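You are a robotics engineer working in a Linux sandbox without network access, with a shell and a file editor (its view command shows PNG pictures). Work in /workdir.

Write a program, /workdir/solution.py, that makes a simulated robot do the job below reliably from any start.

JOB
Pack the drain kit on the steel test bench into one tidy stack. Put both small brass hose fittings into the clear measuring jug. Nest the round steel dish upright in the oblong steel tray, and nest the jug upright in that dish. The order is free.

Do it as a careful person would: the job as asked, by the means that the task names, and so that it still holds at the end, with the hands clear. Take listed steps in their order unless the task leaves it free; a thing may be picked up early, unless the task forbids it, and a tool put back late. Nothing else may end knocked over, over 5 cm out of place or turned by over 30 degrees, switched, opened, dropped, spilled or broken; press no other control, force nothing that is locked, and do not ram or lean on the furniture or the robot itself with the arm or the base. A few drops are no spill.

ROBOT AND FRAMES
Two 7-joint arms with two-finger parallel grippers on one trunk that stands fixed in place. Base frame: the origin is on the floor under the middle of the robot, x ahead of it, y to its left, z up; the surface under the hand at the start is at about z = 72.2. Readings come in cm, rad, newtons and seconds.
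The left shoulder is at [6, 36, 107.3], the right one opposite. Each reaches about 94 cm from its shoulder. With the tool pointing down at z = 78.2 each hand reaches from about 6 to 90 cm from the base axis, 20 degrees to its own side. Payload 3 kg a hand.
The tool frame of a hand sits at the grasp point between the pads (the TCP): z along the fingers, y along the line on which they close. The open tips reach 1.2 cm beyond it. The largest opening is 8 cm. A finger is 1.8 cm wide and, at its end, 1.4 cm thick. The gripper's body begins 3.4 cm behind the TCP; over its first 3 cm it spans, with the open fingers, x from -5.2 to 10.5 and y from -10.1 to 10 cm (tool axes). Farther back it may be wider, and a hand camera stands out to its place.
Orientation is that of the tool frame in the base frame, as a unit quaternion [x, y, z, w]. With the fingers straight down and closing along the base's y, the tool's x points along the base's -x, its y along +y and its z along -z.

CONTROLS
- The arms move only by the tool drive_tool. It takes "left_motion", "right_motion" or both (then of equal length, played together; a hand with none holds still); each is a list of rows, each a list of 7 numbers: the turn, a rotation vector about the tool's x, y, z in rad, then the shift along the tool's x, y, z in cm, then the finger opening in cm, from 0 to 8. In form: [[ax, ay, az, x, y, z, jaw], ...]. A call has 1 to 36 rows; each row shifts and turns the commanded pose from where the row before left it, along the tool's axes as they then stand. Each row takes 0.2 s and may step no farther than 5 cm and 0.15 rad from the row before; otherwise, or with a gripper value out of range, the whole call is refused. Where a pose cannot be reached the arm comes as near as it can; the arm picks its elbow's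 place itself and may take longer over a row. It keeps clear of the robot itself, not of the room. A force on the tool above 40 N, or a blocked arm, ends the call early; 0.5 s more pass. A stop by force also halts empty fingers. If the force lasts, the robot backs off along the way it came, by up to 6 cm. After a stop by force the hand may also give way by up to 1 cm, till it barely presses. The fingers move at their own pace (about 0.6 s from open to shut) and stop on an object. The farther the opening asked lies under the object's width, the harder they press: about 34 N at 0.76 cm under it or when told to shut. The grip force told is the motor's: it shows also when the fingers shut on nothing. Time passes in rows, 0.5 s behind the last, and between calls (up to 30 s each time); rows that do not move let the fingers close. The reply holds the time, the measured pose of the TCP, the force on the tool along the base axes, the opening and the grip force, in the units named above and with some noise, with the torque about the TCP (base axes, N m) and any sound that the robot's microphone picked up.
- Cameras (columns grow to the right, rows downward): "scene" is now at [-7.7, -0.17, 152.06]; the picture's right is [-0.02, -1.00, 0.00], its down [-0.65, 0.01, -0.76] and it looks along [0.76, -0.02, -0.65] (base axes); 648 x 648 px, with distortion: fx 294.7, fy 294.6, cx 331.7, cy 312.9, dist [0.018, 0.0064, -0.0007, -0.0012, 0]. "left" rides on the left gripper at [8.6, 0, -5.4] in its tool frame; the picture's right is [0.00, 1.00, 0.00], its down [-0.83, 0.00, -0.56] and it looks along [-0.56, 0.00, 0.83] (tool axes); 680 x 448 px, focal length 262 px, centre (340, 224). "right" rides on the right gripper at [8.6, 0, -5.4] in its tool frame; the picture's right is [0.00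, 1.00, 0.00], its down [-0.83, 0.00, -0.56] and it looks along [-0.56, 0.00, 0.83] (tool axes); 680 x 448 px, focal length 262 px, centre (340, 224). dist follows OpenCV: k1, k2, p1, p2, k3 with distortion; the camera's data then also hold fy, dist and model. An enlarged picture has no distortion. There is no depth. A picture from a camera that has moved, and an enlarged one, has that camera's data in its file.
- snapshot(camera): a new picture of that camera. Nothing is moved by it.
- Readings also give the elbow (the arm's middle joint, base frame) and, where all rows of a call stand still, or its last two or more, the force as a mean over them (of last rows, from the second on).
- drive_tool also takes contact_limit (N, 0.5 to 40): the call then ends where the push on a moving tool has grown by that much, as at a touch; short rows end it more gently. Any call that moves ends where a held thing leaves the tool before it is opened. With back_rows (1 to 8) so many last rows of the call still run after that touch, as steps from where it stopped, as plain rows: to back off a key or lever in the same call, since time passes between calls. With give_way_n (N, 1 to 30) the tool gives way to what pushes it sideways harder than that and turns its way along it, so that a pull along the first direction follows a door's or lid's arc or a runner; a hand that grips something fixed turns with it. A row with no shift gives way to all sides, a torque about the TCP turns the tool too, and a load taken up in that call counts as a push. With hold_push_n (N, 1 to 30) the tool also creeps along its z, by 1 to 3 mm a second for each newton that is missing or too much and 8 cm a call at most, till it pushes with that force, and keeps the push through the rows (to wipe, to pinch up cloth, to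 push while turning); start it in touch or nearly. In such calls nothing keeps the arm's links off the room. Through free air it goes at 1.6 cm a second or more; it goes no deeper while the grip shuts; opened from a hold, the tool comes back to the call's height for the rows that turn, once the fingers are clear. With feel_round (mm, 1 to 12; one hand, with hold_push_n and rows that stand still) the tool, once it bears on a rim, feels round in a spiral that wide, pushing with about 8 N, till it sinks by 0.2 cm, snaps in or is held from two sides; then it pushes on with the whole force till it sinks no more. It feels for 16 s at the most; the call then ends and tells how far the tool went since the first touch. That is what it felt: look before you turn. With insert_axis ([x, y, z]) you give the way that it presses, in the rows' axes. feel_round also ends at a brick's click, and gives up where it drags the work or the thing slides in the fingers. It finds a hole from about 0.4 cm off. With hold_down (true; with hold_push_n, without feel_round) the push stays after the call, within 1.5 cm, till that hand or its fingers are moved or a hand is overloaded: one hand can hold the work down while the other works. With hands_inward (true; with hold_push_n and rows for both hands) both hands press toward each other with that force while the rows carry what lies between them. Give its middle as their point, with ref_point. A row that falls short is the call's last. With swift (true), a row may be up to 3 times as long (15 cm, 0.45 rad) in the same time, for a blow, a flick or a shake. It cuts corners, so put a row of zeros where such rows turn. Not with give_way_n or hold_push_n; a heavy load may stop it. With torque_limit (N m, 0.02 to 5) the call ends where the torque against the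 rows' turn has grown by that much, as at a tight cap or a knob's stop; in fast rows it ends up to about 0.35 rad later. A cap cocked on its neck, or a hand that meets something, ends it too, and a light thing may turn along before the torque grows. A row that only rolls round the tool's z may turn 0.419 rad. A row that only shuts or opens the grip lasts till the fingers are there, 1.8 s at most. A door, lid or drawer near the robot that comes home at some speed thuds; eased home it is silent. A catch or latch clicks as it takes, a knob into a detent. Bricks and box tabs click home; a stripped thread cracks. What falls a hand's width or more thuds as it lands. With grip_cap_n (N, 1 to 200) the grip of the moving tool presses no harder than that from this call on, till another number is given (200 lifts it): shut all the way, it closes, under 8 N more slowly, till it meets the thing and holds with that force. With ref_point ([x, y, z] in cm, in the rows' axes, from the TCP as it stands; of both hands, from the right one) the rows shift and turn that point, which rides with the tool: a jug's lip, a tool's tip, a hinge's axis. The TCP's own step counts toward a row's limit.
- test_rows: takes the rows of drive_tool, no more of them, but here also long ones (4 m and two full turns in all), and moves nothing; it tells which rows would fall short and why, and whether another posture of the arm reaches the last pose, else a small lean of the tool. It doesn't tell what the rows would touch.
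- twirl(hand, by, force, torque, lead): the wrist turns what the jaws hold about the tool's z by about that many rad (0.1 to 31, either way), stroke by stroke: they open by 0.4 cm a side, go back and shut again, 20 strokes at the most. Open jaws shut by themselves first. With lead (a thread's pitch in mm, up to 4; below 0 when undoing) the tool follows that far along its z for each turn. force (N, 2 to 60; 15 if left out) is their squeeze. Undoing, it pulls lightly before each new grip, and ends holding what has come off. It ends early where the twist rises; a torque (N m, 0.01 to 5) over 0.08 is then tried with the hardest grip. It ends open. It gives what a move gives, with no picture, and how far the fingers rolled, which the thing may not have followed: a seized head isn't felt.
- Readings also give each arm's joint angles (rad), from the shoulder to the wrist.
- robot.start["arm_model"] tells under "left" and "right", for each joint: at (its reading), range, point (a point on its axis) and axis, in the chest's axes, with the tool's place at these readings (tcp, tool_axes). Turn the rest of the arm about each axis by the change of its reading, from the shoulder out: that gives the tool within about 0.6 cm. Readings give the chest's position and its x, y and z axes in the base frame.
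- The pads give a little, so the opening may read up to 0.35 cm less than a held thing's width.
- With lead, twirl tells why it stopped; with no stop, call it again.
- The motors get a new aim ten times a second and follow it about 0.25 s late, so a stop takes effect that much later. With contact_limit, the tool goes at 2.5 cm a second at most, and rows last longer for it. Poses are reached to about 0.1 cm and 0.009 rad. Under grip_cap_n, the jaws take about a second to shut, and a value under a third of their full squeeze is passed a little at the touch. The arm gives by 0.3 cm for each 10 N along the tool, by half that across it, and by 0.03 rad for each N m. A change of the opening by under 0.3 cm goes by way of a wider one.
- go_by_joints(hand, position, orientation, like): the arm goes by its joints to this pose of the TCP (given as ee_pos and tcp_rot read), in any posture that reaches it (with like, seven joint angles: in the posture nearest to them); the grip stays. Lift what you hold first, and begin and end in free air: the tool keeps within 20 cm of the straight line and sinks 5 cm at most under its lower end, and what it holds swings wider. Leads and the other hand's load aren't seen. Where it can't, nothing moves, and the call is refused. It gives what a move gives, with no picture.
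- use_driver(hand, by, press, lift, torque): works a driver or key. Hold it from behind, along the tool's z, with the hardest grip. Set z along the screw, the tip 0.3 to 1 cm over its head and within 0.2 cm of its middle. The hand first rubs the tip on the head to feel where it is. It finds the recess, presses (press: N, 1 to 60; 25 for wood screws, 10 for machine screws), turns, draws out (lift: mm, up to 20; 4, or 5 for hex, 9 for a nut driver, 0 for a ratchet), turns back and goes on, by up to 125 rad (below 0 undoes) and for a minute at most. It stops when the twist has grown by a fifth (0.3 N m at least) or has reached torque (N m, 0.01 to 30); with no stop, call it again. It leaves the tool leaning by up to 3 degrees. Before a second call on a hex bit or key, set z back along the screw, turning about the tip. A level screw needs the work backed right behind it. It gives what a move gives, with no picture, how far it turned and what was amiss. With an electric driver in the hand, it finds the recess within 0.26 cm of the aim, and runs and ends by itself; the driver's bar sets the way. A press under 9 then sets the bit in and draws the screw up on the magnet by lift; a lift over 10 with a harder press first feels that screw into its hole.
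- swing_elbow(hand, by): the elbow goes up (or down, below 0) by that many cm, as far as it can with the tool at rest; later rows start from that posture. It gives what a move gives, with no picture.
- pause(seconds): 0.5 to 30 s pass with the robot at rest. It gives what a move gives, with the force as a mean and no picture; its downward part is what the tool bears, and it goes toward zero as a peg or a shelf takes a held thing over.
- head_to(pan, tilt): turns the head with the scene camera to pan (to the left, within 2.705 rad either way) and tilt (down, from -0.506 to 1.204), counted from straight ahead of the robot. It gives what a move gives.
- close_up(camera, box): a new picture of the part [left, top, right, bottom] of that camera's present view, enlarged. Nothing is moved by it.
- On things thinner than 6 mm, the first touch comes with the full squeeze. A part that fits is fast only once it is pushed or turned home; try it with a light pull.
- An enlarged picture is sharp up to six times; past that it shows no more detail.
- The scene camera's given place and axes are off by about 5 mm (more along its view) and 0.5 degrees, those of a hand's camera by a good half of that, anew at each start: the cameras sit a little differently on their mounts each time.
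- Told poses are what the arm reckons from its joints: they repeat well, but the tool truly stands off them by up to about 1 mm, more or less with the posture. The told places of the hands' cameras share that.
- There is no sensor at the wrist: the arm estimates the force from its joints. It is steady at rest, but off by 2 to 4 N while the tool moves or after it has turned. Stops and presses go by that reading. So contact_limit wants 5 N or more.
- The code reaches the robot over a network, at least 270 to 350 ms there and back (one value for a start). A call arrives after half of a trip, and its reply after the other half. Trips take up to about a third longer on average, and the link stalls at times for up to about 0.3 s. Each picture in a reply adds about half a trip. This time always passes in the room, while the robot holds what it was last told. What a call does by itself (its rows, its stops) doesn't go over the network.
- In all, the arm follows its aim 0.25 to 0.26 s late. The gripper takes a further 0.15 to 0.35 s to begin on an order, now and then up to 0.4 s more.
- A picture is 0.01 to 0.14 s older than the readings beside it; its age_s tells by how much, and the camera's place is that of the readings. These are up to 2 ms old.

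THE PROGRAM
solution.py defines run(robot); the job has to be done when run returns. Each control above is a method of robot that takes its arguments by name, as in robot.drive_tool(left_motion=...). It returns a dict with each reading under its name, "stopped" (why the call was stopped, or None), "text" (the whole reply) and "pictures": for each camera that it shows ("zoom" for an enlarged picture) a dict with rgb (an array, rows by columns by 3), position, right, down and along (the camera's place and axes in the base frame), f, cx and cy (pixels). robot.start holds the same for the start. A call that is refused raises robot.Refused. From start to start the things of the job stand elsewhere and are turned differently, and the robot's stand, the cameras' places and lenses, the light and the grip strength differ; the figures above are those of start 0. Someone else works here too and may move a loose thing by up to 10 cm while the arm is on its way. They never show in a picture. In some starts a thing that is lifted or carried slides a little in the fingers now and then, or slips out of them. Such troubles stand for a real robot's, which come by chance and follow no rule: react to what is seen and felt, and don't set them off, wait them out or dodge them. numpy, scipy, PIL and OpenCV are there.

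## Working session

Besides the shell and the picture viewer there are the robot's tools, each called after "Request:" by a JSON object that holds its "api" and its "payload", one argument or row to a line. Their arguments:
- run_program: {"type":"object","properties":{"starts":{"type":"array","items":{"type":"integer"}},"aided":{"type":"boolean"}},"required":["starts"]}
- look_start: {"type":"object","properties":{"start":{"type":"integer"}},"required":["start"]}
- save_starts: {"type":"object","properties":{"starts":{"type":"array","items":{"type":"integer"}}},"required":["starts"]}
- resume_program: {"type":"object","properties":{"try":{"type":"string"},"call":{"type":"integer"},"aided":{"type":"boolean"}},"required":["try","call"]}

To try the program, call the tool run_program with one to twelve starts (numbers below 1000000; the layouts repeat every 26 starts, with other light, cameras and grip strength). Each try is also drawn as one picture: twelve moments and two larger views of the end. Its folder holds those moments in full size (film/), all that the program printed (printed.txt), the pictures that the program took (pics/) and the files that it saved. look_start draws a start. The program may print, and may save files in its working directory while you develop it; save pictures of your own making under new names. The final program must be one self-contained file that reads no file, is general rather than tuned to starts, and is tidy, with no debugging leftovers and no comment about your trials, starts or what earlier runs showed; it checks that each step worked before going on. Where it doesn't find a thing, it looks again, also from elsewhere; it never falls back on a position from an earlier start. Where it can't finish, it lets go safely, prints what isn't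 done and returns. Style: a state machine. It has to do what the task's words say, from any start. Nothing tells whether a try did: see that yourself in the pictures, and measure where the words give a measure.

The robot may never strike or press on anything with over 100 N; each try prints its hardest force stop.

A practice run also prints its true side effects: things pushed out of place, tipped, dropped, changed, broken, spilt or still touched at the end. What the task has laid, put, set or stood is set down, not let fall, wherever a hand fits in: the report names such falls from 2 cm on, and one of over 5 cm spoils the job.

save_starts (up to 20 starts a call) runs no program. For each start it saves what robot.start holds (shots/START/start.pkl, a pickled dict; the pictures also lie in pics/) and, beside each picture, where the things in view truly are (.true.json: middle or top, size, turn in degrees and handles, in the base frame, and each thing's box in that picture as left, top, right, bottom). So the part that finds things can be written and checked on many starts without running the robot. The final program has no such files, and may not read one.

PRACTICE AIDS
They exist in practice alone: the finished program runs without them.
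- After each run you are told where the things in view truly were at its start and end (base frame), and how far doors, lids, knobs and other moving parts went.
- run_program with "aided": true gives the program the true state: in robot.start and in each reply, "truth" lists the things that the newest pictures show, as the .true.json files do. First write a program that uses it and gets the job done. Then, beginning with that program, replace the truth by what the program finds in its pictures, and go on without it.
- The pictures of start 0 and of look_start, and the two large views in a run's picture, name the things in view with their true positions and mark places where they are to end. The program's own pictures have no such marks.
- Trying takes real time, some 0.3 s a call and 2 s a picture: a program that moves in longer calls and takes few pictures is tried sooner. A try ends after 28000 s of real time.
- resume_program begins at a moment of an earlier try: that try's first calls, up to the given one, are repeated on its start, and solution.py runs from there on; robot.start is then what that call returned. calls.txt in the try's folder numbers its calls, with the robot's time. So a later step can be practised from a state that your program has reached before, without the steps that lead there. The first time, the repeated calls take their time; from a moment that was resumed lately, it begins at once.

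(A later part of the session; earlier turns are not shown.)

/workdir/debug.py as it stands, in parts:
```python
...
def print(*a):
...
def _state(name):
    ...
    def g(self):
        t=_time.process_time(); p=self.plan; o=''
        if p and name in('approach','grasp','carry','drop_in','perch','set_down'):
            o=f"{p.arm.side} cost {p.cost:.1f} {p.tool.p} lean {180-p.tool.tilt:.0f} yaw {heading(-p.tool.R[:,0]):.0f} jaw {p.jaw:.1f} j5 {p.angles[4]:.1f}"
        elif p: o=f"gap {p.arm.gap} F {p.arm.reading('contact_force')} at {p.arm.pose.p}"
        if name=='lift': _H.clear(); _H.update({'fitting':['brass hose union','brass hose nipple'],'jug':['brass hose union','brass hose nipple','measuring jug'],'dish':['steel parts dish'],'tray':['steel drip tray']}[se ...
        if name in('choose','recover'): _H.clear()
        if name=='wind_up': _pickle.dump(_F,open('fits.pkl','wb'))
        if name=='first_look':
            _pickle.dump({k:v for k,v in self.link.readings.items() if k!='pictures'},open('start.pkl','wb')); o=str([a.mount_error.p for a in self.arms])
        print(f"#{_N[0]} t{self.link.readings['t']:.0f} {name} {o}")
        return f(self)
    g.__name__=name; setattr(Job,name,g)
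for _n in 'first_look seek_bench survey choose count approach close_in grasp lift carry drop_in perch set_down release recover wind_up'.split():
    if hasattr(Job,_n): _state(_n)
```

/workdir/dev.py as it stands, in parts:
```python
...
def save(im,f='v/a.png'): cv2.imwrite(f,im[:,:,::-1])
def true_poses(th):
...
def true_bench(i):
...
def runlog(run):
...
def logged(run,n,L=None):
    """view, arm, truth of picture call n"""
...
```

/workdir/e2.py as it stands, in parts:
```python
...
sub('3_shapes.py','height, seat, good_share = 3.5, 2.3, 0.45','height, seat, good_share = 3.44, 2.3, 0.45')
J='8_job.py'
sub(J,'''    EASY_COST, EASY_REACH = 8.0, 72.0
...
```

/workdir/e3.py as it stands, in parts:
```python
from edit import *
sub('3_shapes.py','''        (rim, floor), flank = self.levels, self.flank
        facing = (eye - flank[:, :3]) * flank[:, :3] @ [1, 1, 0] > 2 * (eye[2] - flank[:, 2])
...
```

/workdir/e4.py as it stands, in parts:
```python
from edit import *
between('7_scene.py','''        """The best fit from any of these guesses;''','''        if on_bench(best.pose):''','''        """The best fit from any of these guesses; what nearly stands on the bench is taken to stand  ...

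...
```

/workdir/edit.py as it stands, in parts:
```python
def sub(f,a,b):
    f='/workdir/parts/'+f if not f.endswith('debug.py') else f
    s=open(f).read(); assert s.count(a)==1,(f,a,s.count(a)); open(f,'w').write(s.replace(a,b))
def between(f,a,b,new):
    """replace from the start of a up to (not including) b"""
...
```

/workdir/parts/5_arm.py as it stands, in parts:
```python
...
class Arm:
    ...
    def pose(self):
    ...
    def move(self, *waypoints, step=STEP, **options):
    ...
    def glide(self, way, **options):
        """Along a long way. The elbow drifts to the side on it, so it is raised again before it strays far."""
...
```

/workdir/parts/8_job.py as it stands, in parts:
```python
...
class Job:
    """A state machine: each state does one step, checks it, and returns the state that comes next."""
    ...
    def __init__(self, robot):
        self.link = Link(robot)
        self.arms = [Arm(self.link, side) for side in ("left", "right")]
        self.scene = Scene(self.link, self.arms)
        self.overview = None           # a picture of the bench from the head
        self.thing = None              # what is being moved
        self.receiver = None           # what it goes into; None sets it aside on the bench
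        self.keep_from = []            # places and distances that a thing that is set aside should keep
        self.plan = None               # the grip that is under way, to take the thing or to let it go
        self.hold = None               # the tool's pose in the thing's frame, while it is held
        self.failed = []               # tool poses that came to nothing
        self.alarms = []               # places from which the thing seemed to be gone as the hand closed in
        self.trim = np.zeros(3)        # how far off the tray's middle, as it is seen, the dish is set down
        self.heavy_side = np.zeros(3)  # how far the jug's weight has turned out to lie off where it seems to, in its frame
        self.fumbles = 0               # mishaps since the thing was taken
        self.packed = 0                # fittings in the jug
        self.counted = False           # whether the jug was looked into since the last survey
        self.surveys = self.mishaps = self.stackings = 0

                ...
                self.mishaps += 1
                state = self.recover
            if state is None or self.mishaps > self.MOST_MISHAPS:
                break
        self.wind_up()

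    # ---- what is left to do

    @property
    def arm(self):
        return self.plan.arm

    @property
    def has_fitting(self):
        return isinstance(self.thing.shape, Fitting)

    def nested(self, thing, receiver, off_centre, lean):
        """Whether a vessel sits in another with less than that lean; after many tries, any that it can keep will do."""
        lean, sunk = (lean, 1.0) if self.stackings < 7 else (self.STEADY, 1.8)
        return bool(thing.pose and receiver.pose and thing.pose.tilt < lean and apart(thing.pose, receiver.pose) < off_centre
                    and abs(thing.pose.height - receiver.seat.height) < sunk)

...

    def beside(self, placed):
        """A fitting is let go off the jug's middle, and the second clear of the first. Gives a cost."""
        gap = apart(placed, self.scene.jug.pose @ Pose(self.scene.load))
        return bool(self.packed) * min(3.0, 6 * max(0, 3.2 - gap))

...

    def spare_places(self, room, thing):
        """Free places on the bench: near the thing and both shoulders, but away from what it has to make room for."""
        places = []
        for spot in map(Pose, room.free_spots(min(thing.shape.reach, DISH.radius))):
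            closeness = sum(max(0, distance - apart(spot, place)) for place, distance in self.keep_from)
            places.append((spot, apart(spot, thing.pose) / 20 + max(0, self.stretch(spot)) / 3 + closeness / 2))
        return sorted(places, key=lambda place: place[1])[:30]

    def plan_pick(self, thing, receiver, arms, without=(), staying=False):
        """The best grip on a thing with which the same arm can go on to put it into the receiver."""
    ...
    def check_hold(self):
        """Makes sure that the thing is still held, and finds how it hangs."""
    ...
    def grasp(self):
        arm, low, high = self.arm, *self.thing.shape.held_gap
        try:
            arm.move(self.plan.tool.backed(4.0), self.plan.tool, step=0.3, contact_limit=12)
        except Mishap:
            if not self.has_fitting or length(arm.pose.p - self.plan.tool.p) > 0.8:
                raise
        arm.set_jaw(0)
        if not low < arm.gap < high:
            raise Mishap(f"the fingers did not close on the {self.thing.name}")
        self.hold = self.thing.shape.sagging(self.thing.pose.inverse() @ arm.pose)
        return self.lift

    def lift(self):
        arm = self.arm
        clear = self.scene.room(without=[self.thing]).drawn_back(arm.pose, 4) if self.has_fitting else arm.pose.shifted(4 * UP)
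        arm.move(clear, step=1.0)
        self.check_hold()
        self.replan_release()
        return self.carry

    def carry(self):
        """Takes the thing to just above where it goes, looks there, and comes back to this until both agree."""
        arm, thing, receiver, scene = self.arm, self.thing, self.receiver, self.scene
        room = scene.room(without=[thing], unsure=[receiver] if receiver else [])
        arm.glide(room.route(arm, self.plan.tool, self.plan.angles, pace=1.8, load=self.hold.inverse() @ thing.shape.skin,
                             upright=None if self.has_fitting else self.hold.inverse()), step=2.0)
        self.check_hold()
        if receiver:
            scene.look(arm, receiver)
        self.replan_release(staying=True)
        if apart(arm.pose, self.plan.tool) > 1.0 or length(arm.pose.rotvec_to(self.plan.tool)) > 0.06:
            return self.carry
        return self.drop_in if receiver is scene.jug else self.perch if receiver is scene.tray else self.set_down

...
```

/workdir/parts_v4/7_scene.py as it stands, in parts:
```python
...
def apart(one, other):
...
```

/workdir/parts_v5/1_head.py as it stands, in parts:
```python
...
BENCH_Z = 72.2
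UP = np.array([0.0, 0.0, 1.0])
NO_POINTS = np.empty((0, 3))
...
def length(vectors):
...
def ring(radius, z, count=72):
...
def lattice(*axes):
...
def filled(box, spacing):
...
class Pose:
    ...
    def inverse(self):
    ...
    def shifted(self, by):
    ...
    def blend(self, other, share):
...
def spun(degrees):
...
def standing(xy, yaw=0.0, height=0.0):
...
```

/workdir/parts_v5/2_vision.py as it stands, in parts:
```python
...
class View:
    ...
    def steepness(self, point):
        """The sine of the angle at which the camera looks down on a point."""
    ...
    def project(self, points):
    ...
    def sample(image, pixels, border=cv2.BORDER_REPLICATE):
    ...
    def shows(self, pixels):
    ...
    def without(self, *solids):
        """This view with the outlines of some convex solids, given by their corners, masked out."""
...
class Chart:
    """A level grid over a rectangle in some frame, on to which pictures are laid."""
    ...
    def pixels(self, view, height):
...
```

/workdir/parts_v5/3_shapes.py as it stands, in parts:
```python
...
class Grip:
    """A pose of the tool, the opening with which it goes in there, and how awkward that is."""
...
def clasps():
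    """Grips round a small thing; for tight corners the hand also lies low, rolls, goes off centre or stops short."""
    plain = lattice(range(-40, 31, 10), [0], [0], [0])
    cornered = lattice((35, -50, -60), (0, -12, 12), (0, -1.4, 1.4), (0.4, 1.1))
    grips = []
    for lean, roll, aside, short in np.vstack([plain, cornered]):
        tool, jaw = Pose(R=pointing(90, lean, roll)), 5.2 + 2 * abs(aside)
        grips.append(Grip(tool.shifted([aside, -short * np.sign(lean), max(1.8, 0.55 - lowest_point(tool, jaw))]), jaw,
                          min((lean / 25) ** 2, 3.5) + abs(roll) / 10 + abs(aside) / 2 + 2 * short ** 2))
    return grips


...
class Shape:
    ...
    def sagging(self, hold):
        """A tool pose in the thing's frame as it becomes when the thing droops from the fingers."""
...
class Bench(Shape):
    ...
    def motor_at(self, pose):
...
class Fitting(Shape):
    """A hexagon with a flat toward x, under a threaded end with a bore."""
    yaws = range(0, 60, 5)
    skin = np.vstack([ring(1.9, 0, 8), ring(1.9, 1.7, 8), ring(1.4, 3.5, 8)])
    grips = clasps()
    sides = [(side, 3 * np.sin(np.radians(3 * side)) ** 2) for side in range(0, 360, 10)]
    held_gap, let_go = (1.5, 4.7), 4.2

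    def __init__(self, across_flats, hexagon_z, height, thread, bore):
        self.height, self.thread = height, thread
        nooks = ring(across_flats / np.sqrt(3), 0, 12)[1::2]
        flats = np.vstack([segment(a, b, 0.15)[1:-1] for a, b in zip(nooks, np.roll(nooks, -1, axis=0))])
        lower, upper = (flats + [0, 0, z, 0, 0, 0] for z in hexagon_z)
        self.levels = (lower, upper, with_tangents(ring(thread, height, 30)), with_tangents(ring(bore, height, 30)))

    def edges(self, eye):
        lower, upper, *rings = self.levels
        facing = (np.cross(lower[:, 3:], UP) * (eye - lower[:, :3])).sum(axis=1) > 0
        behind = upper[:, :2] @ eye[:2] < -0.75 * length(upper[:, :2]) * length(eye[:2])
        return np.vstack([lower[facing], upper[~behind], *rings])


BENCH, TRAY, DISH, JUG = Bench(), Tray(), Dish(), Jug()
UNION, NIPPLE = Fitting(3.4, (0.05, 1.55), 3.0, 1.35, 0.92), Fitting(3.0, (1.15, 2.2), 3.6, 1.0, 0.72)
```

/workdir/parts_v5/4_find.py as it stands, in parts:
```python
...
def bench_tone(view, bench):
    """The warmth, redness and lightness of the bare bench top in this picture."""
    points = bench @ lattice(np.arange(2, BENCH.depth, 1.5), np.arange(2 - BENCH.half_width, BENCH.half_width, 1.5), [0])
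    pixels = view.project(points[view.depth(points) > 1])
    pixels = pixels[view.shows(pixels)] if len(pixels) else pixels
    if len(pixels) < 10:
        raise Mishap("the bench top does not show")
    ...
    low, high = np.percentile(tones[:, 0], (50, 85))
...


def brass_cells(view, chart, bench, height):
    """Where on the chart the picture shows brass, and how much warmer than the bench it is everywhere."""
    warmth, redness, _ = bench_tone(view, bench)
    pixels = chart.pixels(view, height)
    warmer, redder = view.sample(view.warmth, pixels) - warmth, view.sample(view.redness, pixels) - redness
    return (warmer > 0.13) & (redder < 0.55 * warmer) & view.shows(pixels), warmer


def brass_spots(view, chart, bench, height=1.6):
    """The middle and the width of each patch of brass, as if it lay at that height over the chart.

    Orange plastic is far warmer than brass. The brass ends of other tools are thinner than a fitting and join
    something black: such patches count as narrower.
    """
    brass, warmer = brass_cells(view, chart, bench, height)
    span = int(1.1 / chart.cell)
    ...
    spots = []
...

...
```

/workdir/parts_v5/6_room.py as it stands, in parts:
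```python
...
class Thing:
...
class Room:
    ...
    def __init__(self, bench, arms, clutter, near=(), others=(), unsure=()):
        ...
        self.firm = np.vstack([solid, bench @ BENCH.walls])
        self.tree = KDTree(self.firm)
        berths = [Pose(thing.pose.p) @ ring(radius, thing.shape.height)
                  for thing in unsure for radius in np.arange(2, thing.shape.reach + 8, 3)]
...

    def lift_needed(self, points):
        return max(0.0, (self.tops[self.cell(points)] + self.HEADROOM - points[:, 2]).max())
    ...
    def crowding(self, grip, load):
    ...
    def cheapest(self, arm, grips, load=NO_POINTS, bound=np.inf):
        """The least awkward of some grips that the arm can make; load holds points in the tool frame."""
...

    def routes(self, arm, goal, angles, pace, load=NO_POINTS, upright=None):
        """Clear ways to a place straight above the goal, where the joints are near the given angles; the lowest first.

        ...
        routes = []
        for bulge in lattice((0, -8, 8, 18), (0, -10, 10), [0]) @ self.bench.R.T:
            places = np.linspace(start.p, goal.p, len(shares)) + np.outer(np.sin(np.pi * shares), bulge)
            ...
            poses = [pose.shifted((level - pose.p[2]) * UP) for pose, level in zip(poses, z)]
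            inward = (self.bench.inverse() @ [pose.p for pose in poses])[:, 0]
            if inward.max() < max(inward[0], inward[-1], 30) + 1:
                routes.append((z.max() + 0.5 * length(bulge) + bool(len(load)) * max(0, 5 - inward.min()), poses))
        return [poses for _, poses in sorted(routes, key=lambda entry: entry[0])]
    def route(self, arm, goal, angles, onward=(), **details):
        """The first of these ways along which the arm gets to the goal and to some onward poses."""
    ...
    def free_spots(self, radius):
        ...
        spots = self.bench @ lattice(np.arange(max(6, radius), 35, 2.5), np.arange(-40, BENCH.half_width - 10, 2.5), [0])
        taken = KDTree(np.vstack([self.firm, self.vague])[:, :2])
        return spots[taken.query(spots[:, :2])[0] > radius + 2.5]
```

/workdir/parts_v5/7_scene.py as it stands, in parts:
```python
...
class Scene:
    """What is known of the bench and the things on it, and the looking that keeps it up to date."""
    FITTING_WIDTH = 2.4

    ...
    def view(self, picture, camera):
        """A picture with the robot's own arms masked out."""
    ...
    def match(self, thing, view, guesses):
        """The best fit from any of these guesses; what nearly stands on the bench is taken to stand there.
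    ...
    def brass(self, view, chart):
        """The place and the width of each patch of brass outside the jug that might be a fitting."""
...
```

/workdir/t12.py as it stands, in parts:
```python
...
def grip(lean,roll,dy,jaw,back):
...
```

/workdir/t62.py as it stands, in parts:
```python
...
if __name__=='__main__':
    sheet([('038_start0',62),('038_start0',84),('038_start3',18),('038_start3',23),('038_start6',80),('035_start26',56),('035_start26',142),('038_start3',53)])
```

View /workdir/v/a.png

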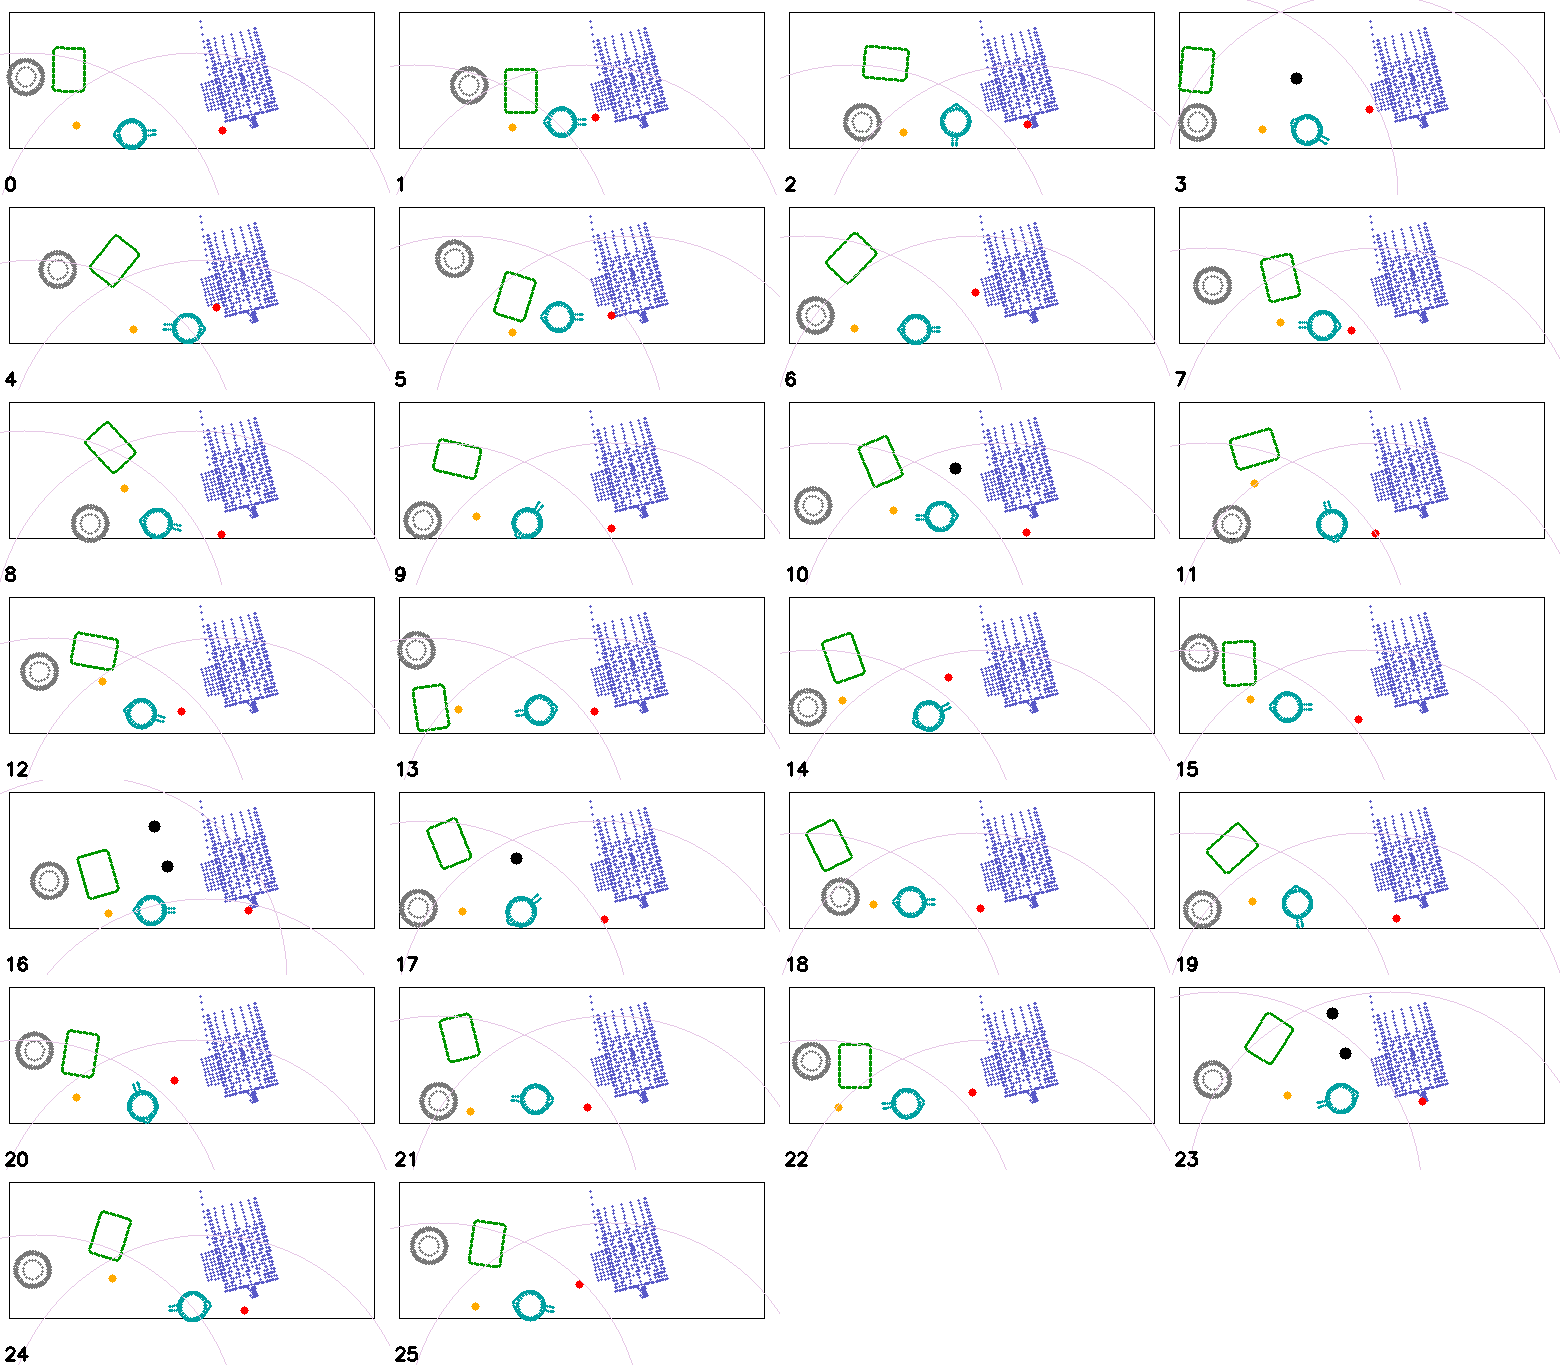

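```bash
cd /workdir && sed -i "s/('035_start26',142)/('035_start26',143)/" t62.py && python t62.py | tail -2
```

```text
035_start26 143 union 180 steep 0.53 [(array([0.1, 2.3]), np.float64(1.67)), (array([ 0. , -2.3]), np.float64(4.32))]
038_start3 53 nipple 0 steep 0.30 []
```

View /workdir/v/a.png

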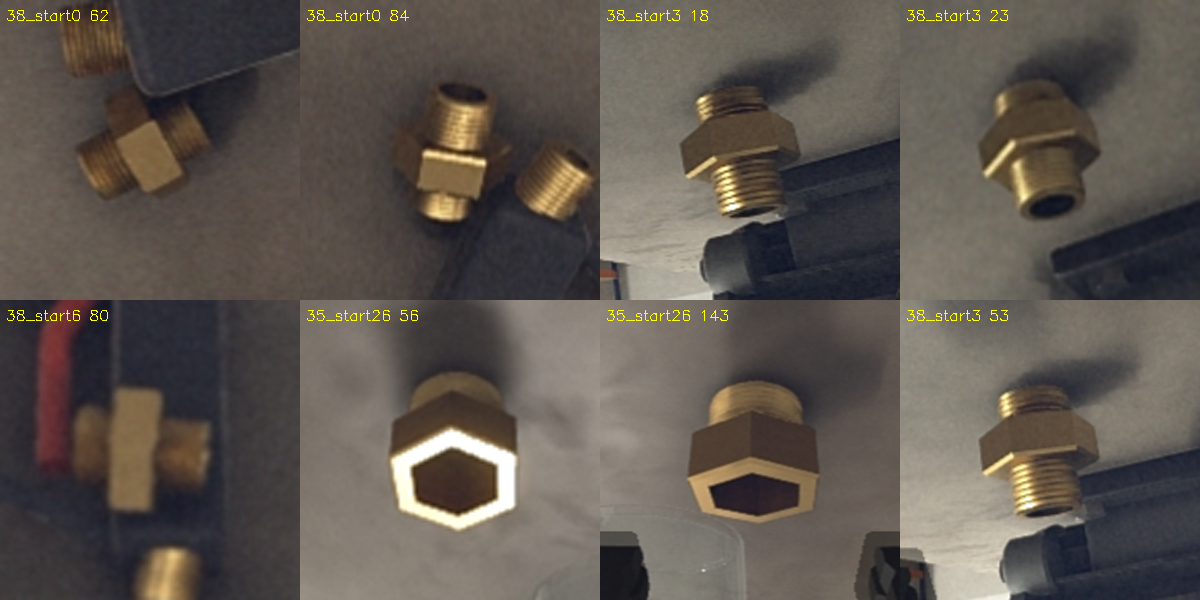

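```bash
cd /workdir && cat > t63.py <<'E'
from dev import *
ims=[]
for run,n in [('038_start3',18),('038_start3',23),('038_start3',15),('035_start26',56),('035_start26',143),('038_start0',62),('038_start0',84),('038_start6',80)]:
    v,arm,th=logged(run,n); b=true_bench(int(run.split('start')[1]))
    t=min([t for k,t in th.items() if k.startswith('brass')],key=lambda t:length(np.array(t['centre'])-arm.pose.p))
    ch=Chart(standing(t['centre']),(-6,-6),(6,6),0.12); br,w=brass_cells(v,ch,b,1.6); tone=bench_tone(v,b)
    px=ch.pixels(v,1.6); red=v.sample(v.redness,px)-tone[1]; core=length(ch.points[...,:2]-t['centre'][:2])<1.4
    print(run,n,tone,'warm',np.percentile(w[core],(10,50,75,90)),'red/warm',np.percentile((red/np.maximum(w,.01))[core],(10,50,90)),'patch90',np.percentile(w[br],(75,90)))
    im=np.clip(v.sample(v.rgb,px)*1.3,0,255).astype(np.uint8); m=im.copy(); m[br]=(0,255,0); m[(w>0.13)&~br]=(255,0,0)
    ims.append(cv2.resize(np.vstack([im,m]),(150,300)))
save(np.hstack(ims))
E
python t63.py
```

```text
038_start3 18 [-0.03  0.   47.42] warm [0.33 0.44 0.46 0.48] red/warm [0.34 0.39 0.44] patch90 [0.23 0.44]
038_start3 23 [-0.02  0.   46.93] warm [0.25 0.44 0.48 0.53] red/warm [0.29 0.37 0.51] patch90 [0.17 0.37]
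038_start3 15 [ 0.03  0.02 62.69] warm [0.19 0.39 0.43 0.47] red/warm [0.28 0.38 0.57] patch90 [0.42 0.46]
035_start26 56 [ 0.16  0.07 85.36] warm [-0.05  0.25  0.31  0.37] red/warm [-4.61  0.37  0.7 ] patch90 [0.34 0.39]
035_start26 143 [  0.12   0.06 101.43] warm [0.15 0.27 0.35 0.41] red/warm [0.32 0.58 0.93] patch90 [0.38 0.42]
038_start0 62 [ 0.18  0.09 70.8 ] warm [0.12 0.36 0.4  0.41] red/warm [0.28 0.41 0.82] patch90 [0.4  0.43]
038_start0 84 [ 0.18  0.1  63.76] warm [0.19 0.38 0.42 0.45] red/warm [0.19 0.28 0.66] patch90 [0.43 0.45]
038_start6 80 [ 0.12  0.07 62.81] warm [-0.4  -0.21  0.2   0.37] red/warm [-12.01  -3.89   1.06] patch90 [0.41 0.46]
```

View /workdir/v/a.png

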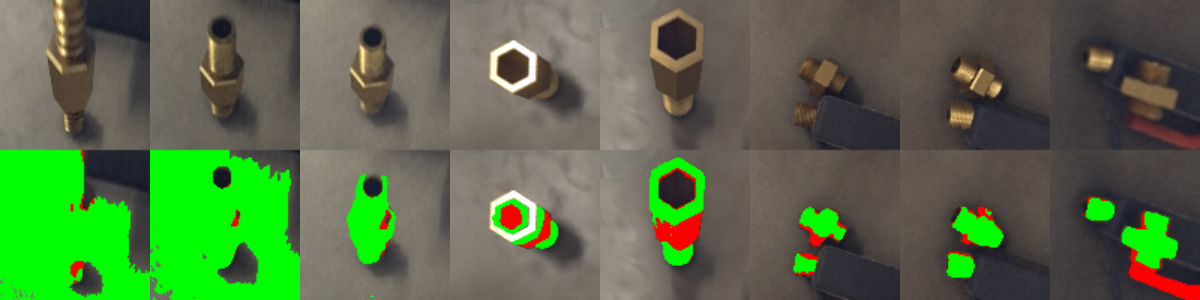

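```bash
cd /workdir && cat > t64.py <<'E'
# regression set: hand-camera snapshots with truth
from dev import *
import os,re
from multiprocessing import Pool
def cases(run):
    L=runlog(run); D=open(f'runs/{run}/dbg.txt').read().split('\n'); out=[]
    close=[int(re.match(r'\s+#(\d+) fitting',l).group(1)) for l in D if re.match(r'\s+#(\d+) fitting',l)]
    surv=[int(re.match(r'\s+#(\d+) bench',l).group(1)) for l in D if re.match(r'\s+#(\d+) bench',l)]
    for n in close:
        k=max(c for c in L if c<=n and L[c][1]=='snapshot'); out.append((k,'close'))
    for n in surv:
        out+=[(k,'survey') for k in(n-1,n) if k in L and L[k][1]=='snapshot']
    return L,out
def one(run):
    try: L,cs=cases(run)
    except Exception as e: return []
    b=true_bench(int(run.split('start')[1])); R=[]
    for n,kind in cs:
        try: v,arm,th=logged(run,n,L)
        except Exception as e: continue
        if arm is None: continue
        F=[t for k,t in th.items() if k.startswith('brass') and 70<t['centre'][2]<78]
        jug=np.array(th['jug']['top']) if 'jug' in th else np.zeros(3)
        F=[t for t in F if length((t['centre']-jug)[:2])>5.5]
        if kind=='close':
            if not F: continue
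            t=min(F,key=lambda t:length(t['centre']-arm.pose.p))
            if length(t['centre']-arm.pose.p)>25: continue
            F=[t]; ch=Chart(standing(t['centre']),(-15,-15),(15,15),0.12)
        else: ch=Chart(b,(-2,-76),(51,76),0.15)
        try: sp=[s for s in brass_spots(v,ch,b) if length((s[0]-jug)[:2])>7]
        except Mishap: sp=[]
        allF=[t for k,t in th.items() if k.startswith('brass')]
        for t in F:
            if not v.shows(v.project(np.array([t['centre']])))[0]: continue
            near=[s for s in sp if length((s[0]-t['centre'])[:2])<3]; s=max(near,key=lambda s:s[1],default=(np.zeros(3),0))
            R.append((run,n,kind,t['name'][11:],t['tilt'],s[1],length((s[0]-t['centre'])[:2]),v.steepness(np.array(t['centre']))))
        for s in sp:
            if s[1]>1.4 and all(length((s[0]-t['centre'])[:2])>4 for t in allF): R.append((run,n,kind,'false',0,s[1],*(b.inverse()@s[0])[:2]))
    return R
if __name__=='__main__':
    runs=[os.path.basename(d) for d in sorted(glob.glob('runs/03[01458]_start*'))]
    with Pool(4) as p: R=sum(p.map(one,runs),[])
    pickle.dump(R,open(sys.argv[1],'wb'))
    for kind in('close','survey'):
        for name,f in(('upright',lambda r:r[3]!='false' and r[4]<5),('tumbled',lambda r:r[3]!='false' and r[4]>=5),('false',lambda r:r[3]=='false')):
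            X=[r for r in R if r[2]==kind and f(r)]; w=np.array([r[5] for r in X]); e=np.array([r[6] for r in X if r[5]>0])
            if len(X): print(kind,name,len(X),'width pct',np.percentile(w,(0,2,10,50,90,98,100)),'>2.4:',(w>2.4).sum(),'<1.4:',(w<1.4).sum(),'' if name=='false' else f'err {np.percentile(e,(50,90,99))}')
E
nproc; time OMP_NUM_THREADS=1 python t64.py b0.pkl
python - <<'E'
from edit import *
sub('4_find.py','''    pixels = pixels[view.shows(pixels)] if len(pixels) else pixels''','''    pixels = pixels[view.without(*BENCH.motor_at(bench)).shows(pixels)] if len(pixels) else pixels''')
between('4_find.py','def brass_cells','def brass_spots','''def brass_cells(view, chart, bench, height):
    """Where on the chart the picture shows brass, and how much warmer than the bench it is everywhere.

    In the shade brass looks redder, and a glint looks white: both count where they join plain brass.
    """
    warmth, redness, light = bench_tone(view, bench)
    pixels = chart.pixels(view, height)
    warmer, redder = view.sample(view.warmth, pixels) - warmth, view.sample(view.redness, pixels) - redness
    plain = (warmer > 0.13) & (redder < 0.55 * warmer)
    possible = ((warmer > 0.13) & (redder < warmer)) | (view.sample(view.grey, pixels) > 2 * light)
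    core = ndimage.binary_opening(plain & (warmer > 0.2))
    return (plain | ndimage.binary_dilation(core, iterations=int(0.7 / chart.cell), mask=possible)) & view.shows(pixels), warmer


''')
E
grep -n "def brass_spots" parts/4_find.py; OMP_NUM_THREADS=1 python t64.py b1.pkl
```

```text
2
close upright 298 width pct [0.   1.95 3.04 3.31 3.6  3.74 4.68] >2.4: 290 <1.4: 4 err [0.18 0.39 1.25]
close tumbled 48 width pct [0.91 1.58 2.36 3.23 3.84 4.32 4.32] >2.4: 43 <1.4: 1 err [0.32 1.75 2.34]
close false 20 width pct [1.41 1.41 1.42 1.48 1.86 2.19 2.28] >2.4: 0 <1.4: 0 
survey upright 307 width pct [0.   1.75 2.77 3.18 3.6  3.71 4.03] >2.4: 292 <1.4: 4 err [0.22 0.68 1.03]
survey tumbled 51 width pct [0.   0.   1.63 2.97 3.6  3.92 4.09] >2.4: 35 <1.4: 4 err [0.42 2.03 2.89]
survey false 230 width pct [1.4  1.41 1.42 1.5  1.65 1.8  3.13] >2.4: 1 <1.4: 0 
142:def brass_spots(view, chart, bench, height=1.6):
close upright 298 width pct [2.21 2.8  3.04 3.31 3.56 3.73 3.9 ] >2.4: 295 <1.4: 0 err [0.17 0.37 1.07]
close tumbled 48 width pct [2.12 2.19 2.52 3.28 3.86 4.32 4.32] >2.4: 44 <1.4: 0 err [0.28 0.67 1.77]
close false 25 width pct [1.4  1.4  1.42 1.56 1.73 1.95 2.04] >2.4: 0 <1.4: 0 
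survey upright 307 width pct [0.   2.12 2.76 3.18 3.56 3.71 3.82] >2.4: 293 <1.4: 5 err [0.21 0.74 1.05]
survey tumbled 51 width pct [0.   0.   1.52 3.08 3.6  3.92 4.06] >2.4: 38 <1.4: 4 err [0.43 2.03 2.94]
survey false 219 width pct [1.4  1.41 1.42 1.5  1.7  1.9  3.19] >2.4: 1 <1.4: 0 
real	1m7.845s
user	1m53.232s
sys	0m14.767s
```

```bash
cd /workdir && python - <<'E'
from edit import *
sub('7_scene.py','FITTING_WIDTH = 2.4','FITTING_WIDTH = 2.3')
sub('3_shapes.py','''    """Grips round a small thing; for tight corners the hand also lies low, rolls, goes off centre or stops short."""''',
'''    """Grips round a small thing, best from straight above; in tight corners the hand leans, rolls, goes off centre or stops short."""''')
sub('3_shapes.py','''min((lean / 25) ** 2, 3.5) + abs(roll) / 10''','''1.5 * (lean != 0) + min((lean / 30) ** 2, 2.5) + abs(roll) / 10''')
sub('6_room.py','''        self.tree = KDTree(self.firm)
''','''        self.tree, self.ground = KDTree(self.firm), KDTree(np.vstack([self.firm, self.vague])[:, :2])
''')
sub('6_room.py','''        taken = KDTree(np.vstack([self.firm, self.vague])[:, :2])
        return spots[taken.query(spots[:, :2])[0] > radius + 2.5]''','''        return spots[self.ground.query(spots[:, :2])[0] > radius + 2.5]''')
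sub('6_room.py','''    def lift_needed(self''','''    def inward(self, points):
        """How far points lie from the bench's front edge."""
        return (self.bench.inverse() @ points)[..., 0]

    def lift_needed(self''')
sub('6_room.py','''    def routes(self''','''    def slides(self, grip, load):
        """Grips in the open to which the hand gets with its load by a straight way just over the bench."""
        tightest, least = min(40, max(4, self.crowding(grip, load)) + 2), min(4, self.inward(grip.tool.p)) - 0.3
        for direction in ring(1, 0, 24):
            for distance in range(1, 31):
                tool = grip.tool.shifted(distance * direction)
                skimming = replace(grip, tool=tool.shifted(min(1, distance / 2) * UP))
                if self.crowding(skimming, load) > tightest or self.inward(tool.p) < least:
                    break
                elbow_room = self.tree.query(tool.p + 7 * UP)[0]
                if distance > 3 and elbow_room > 7.5:
                    yield Grip(tool, grip.jaw, distance / 8 + max(0, 10 - self.inward(tool.p)) / 2 + max(0, 13 - elbow_room) ** 2 / 4)

    def fall_risk(self, places):
        """Of a load on a way: it counts the more the higher it is, the nearer the edge, and where it is over other things."""
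        danger = 2 * np.exp(-self.inward(places) / 4) + (self.ground.query(places[:, :2])[0] < 2)
        return (danger * (places[:, 2] - BENCH_Z) / 18)[1:] @ length(np.diff(places, axis=0))

    def routes(self''')
sub('6_room.py','''            inward = (self.bench.inverse() @ [pose.p for pose in poses])[:, 0]
            if inward.max() < max(inward[0], inward[-1], 30) + 1:
                routes.append((z.max() + 0.5 * length(bulge) + bool(len(load)) * max(0, 5 - inward.min()), poses))''',
'''            inward = self.inward(places)
            if inward.max() < max(inward[0], inward[-1], 30) + 1:
                risk = self.fall_risk(np.array([pose @ load.mean(axis=0) for pose in poses])) if len(load) else 0
                routes.append((z.max() + 0.5 * length(bulge) + risk, poses))''')
sub('6_room.py','the lowest first.','the lowest and safest first.')
sub('6_room.py','lattice((0, -8, 8, 18), (0, -10, 10), [0])','lattice((0, -8, 4, 8, 13, 18), (0, -10, 10), [0])')
sub('8_job.py','''        self.hold = self.thing.shape.sagging(self.thing.pose.inverse() @ arm.pose)
        return self.lift
''','''        self.hold = self.thing.shape.sagging(self.thing.pose.inverse() @ arm.pose)
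        return self.slide_out if self.has_fitting and arm.pose.tilt < 176 and self.slides < 3 else self.lift

    def slide_out(self):
        """A fitting that is held aslant would tumble off the bench if it fell: it goes to where it can be taken from above."""
        arm, room = self.arm, self.scene.room(without=[self.thing])
        plan = room.cheapest(arm, room.slides(Grip(arm.pose, self.thing.shape.let_go, 0), self.load), self.load)
        if plan is None:
            return self.lift
        self.plan, self.receiver, goal = plan, None, plan.tool.shifted(UP)
        arm.move(arm.pose.blend(plan.tool, 2 / apart(arm.pose, goal)).shifted(UP), goal, **Arm.GENTLY)
        self.check_hold()
        self.slides += 1
        return self.set_down
''')
sub('8_job.py','self.surveys = self.mishaps = self.stackings = 0','self.surveys = self.mishaps = self.slides = self.stackings = 0')
sub('8_job.py','''    def nested(self''','''    @property
    def load(self):
        """The held thing's surface in the tool frame."""
        return self.hold.inverse() @ self.thing.shape.skin

    def nested(self''')
sub('8_job.py','''        arm.glide(room.route(arm, self.plan.tool, self.plan.angles, pace=1.8, load=self.hold.inverse() @ thing.shape.skin,
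                             upright=None if self.has_fitting else self.hold.inverse()), step=2.0)
''','''        upright = self.hold.inverse() if (self.plan.tool @ self.hold.inverse()).tilt < 25 else None
        arm.glide(room.route(arm, self.plan.tool, self.plan.angles, pace=1.8, load=self.load, upright=upright), step=2.0)
''')
sub('8_job.py','''    def beside(self, placed):
        """A fitting is let go off the jug's middle, and the second clear of the first. Gives a cost."""
        gap = apart(placed,''','''    def beside(self, tool):
        """A fitting is let go off the jug's middle, and the second clear of the first. Gives a cost."""
        gap = apart(tool,''')
sub('debug.py',"close_in grasp lift","close_in grasp slide_out lift")
sub('debug.py',"if name=='lift': _H","if name in('lift','slide_out'): _H")
E
sed -i 's/self\.load\b/self.brass_middle/' parts/7_scene.py; sed -i 's/scene\.load\b/scene.brass_middle/' parts/8_job.py; sed -i 's/s\.load\[/s.brass_middle[/' debug.py; grep -n "brass_middle" parts/*.py | cut -c1-150
./build.sh
cat > t65.py <<'E'
from dev import *
class FL(FakeLink):
    def call(s,*a,**k): return {'text':''}
def setup(i):
    s,th=load(i); j=Job.__new__(Job); link=FL(dict(s))
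    class R: start=s; Refused=Exception
    j=Job(R); sc=j.scene; sc.bench=true_bench(i); tp=true_poses(th)
    sc.jug.pose,sc.dish.pose,sc.tray.pose=tp['jug'],tp['dish'],tp['tray']
    sc.loose_fittings=[Thing('fitting',sh,standing(th[k]['centre'],th[k]['yaw'])) for k,sh in(('brass hose nipple',NIPPLE),('brass hose union',UNION))]
    sc.clutter=sc.bench@filled([[24,10,1],[34,28,3]],1.5) if i%26 not in(1,4,5,7,14,25) else NO_POINTS
    return j
if __name__=='__main__':
  for i in range(26):
    try: j=setup(i)
    except KeyError as e: print(i,'no',e); continue
    sc=j.scene; inv=sc.bench.inverse()
    for f in sc.loose_fittings:
        p=j.plan_pick(f,sc.jug,j.arms)
        if p is None: print(i,'none'); continue
        if p.tool.tilt>176 and p.cost<4: continue
        o=f"{i} {'N' if f.shape is NIPPLE else 'U'} {(inv@f.pose.p)[:2].round()} {p.arm.side} cost {p.cost:.1f} lean {180-p.tool.tilt:.0f}"
        if p.cost>8:
            q=j.plan_pick(f,None,j.arms,without=[sc.jug]); o+=f' freed {q and round(q.cost,1)}'
        if p.tool.tilt<176:
            t=time.time(); room=sc.room(without=[f]); ld=p.tool.inverse()@f.skin
            q=room.cheapest(p.arm,room.slides(Grip(p.tool,4.2,0),ld),ld); t=time.time()-t
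            if q:
                f.pose=f.pose.shifted(q.tool.p-p.tool.p); r=j.plan_pick(f,sc.jug,j.arms)
                o+=f" -> {(inv@f.pose.p)[:2].round()} c {q.cost:.1f} then "+(f"{r.arm.side} {r.cost:.1f} lean {180-r.tool.tilt:.0f}" if r else 'NONE')+f" {t:.1f}s"
            else: o+=' NO SLIDE'
        print(o)
E
python t65.py
```

```text
parts/7_scene.py:21:        self.brass_middle = np.zeros(3)        # the middle of the fittings in the jug, in its frame
parts/7_scene.py:213:            self.brass_middle = self.jug.pose.levelled().inverse() @ chart.points[brass].mean(axis=0)
parts/8_job.py:85:        overhang = placed.R @ (JUG.weight_with(self.scene.brass_middle) + self.heavy_side) @ along
parts/8_job.py:90:        gap = apart(tool, self.scene.jug.pose @ Pose(self.scene.brass_middle))
1843 solution.py
0 N [  8. -13.] right cost 7.5 lean 61 -> [ 5. -4.] c 5.5 then right 0.0 lean 0 0.3s
1 none
2 N [ 10. -23.] right cost 13.0 lean 51 freed 13.0 -> [  5. -18.] c 14.6 then right 2.9 lean 20 0.2s
3 N [16. -3.] right cost 11.6 lean 37 freed 4.1 -> [18.  2.] c 15.9 then left 1.5 lean 0 0.1s
4 none
5 N [ 12. -12.] right cost 14.8 lean 61 freed 9.4 -> [ 6. -9.] c 9.7 then left 2.8 lean 20 0.1s
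6 N [21. -1.] right cost 12.0 lean 37 freed 7.2 NO SLIDE
7 N [5. 4.] right cost 2.2 lean 20 -> [ 4. -1.] c 4.4 then right 0.0 lean 0 0.2s
10 N [  3. -23.] right cost 1.9 lean 10 -> [ 10. -50.] c 3.6 then right 0.6 lean 0 0.5s
13 N [ 9. -5.] right cost 1.7 lean 10 -> [ 5. -3.] c 3.6 then right 0.0 lean 0 0.2s
14 N [24. 10.] right cost 2.5 lean 20 -> [25. 14.] c 2.1 then right 3.2 lean 10 0.7s
16 N [  8. -24.] right cost 6.8 lean 37 -> [  5. -34.] c 10.2 then right 3.8 lean 30 0.2s
16 U [ 7. 35.] left cost 6.7 lean 10 -> [ 4. 32.] c 13.8 then left 4.9 lean 30 0.2s
20 N [18.  7.] right cost 3.9 lean 10 -> [14.  6.] c 5.2 then right 2.4 lean 20 0.2s
23 N [  9. -25.] right cost 12.1 lean 61 freed 12.0 -> [ 15. -48.] c 3.2 then right 2.3 lean 20 0.3s
24 N [  3. -22.] right cost 1.7 lean 10 -> [  3. -38.] c 5.4 then right 0.0 lean 0 0.2s
```

```bash
cd /workdir && python - <<'E'
from edit import *
between('6_room.py','    def slides(self','    def fall_risk','''    def slides(self, grip, load):
        """Tool poses to which the hand gets with its load by a straight way just over the bench."""
        tightest, least = min(40, max(4, self.crowding(grip, load)) + 4), min(4, self.inward(grip.tool.p)) - 0.3
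        for direction in ring(1, 0, 24):
            for distance in range(1, 31):
                tool = grip.tool.shifted(distance * direction)
                skimming = replace(grip, tool=tool.shifted(min(1, distance / 2) * UP))
                if self.crowding(skimming, load) > tightest or self.inward(tool.p) < least:
                    break
                if distance % 3 == 0:
                    yield tool

''')
sub('8_job.py','''    def spare_places(self''','''    def plan_slide(self):
        """Where to slide the held fitting so that it can be taken from straight above: not by the edge, nor far from the jug."""
        arm, room, jaw, best = self.arm, self.scene.room(without=[self.thing]), self.thing.shape.let_go, None
        slides = [Grip(tool, jaw, apart(tool, arm.pose) / 20 + apart(tool, self.scene.jug.pose) / 8 + max(0, 10 - room.inward(tool.p)) / 2)
                  for tool in room.slides(Grip(arm.pose, jaw, 0), self.load)]
        for slide in sorted(slides, key=lambda slide: slide.cost):
            place, bound = slide.tool @ self.hold.inverse(), best.cost if best else np.inf
            regrips = [replace(Fitting.from_above, tool=place @ spun(side) @ Fitting.from_above.tool, cost=slide.cost)
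                       for side in range(0, 360, 60)]
            regrip = room.cheapest(arm, regrips, bound=bound)
            best = regrip and room.cheapest(arm, [replace(slide, cost=regrip.cost)], self.load, bound) or best
        return best

    def spare_places(self''')
sub('8_job.py','''        arm, room = self.arm, self.scene.room(without=[self.thing])
        plan = room.cheapest(arm, room.slides(Grip(arm.pose, self.thing.shape.let_go, 0), self.load), self.load)
''','''        arm, plan = self.arm, self.plan_slide()
''')
sub('3_shapes.py','''    grips = clasps()
''','''    grips = clasps()
    from_above = min(grips, key=lambda grip: grip.cost)
''')
sub('3_shapes.py','1.5 * (lean != 0) + min((lean / 30) ** 2, 2.5)','2.5 * (lean != 0) + min((lean / 35) ** 2, 2.0)')
s=open('t65.py').read()
s=s.replace("""room=sc.room(without=[f]); ld=p.tool.inverse()@f.skin
            q=room.cheapest(p.arm,room.slides(Grip(p.tool,4.2,0),ld),ld);""","""j.plan,j.thing,j.hold=p,f,f.pose.inverse()@p.tool; R=j.link.readings; R[p.arm.side+'_ee_pos']=p.tool.p; R[p.arm.side+'_tcp_rot']=Rotation.from_matrix(p.tool.R).as_quat()
            q=j.plan_slide();""").replace("[[24,10,1],[34,28,3]],1.5) if i%26 not in(1,4,5,7,14,25)","[[26,16,1],[33,30,3]],1.5) if i%26 not in(1,4,5,7,14,20,25)")
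open('t65.py','w').write(s)
E
./build.sh; python t65.py
```

```text
1855 solution.py
0 N [  8. -13.] right cost 8.0 lean 61 freed 8.0 -> [ 6. -7.] c 8.2 then right 0.0 lean 0 0.4s
1 none
2 N [ 10. -23.] right cost 13.5 lean 51 freed 13.5 NO SLIDE
3 N [16. -3.] right cost 12.2 lean 37 freed 4.8 -> [19.  2.] c 26.6 then left 1.8 lean 0 0.5s
4 none
5 N [ 12. -12.] right cost 15.3 lean 61 freed 10.0 -> [  6. -11.] c 12.3 then left 3.7 lean 20 0.3s
6 N [21. -1.] right cost 12.6 lean 37 freed 5.0 -> [33.  2.] c 24.6 then right 5.2 lean 0 1.5s
7 N [5. 4.] right cost 3.1 lean 20 -> [6. 2.] c 4.4 then right 0.2 lean 0 0.7s
10 N [  3. -23.] right cost 2.9 lean 10 -> [ 3. -2.] c 7.3 then right 0.0 lean 0 0.6s
14 N [24. 10.] right cost 3.3 lean 20 -> [21. 10.] c 5.6 then right 2.9 lean 20 3.3s
16 N [  8. -24.] right cost 7.5 lean 37 NO SLIDE
16 U [ 7. 35.] left cost 7.7 lean 10 -> [ 7. 65.] c 29.3 then left 3.1 lean 0 1.3s
20 N [18.  7.] right cost 3.3 lean 20 -> [7. 4.] c 4.6 then right 0.2 lean 0 2.9s
23 N [  9. -25.] right cost 12.6 lean 61 freed 12.5 -> [  6. -37.] c 10.4 then right 0.9 lean 0 1.0s
24 N [  3. -22.] right cost 2.7 lean 10 -> [  3. -34.] c 8.1 then right 0.0 lean 0 0.4s
```

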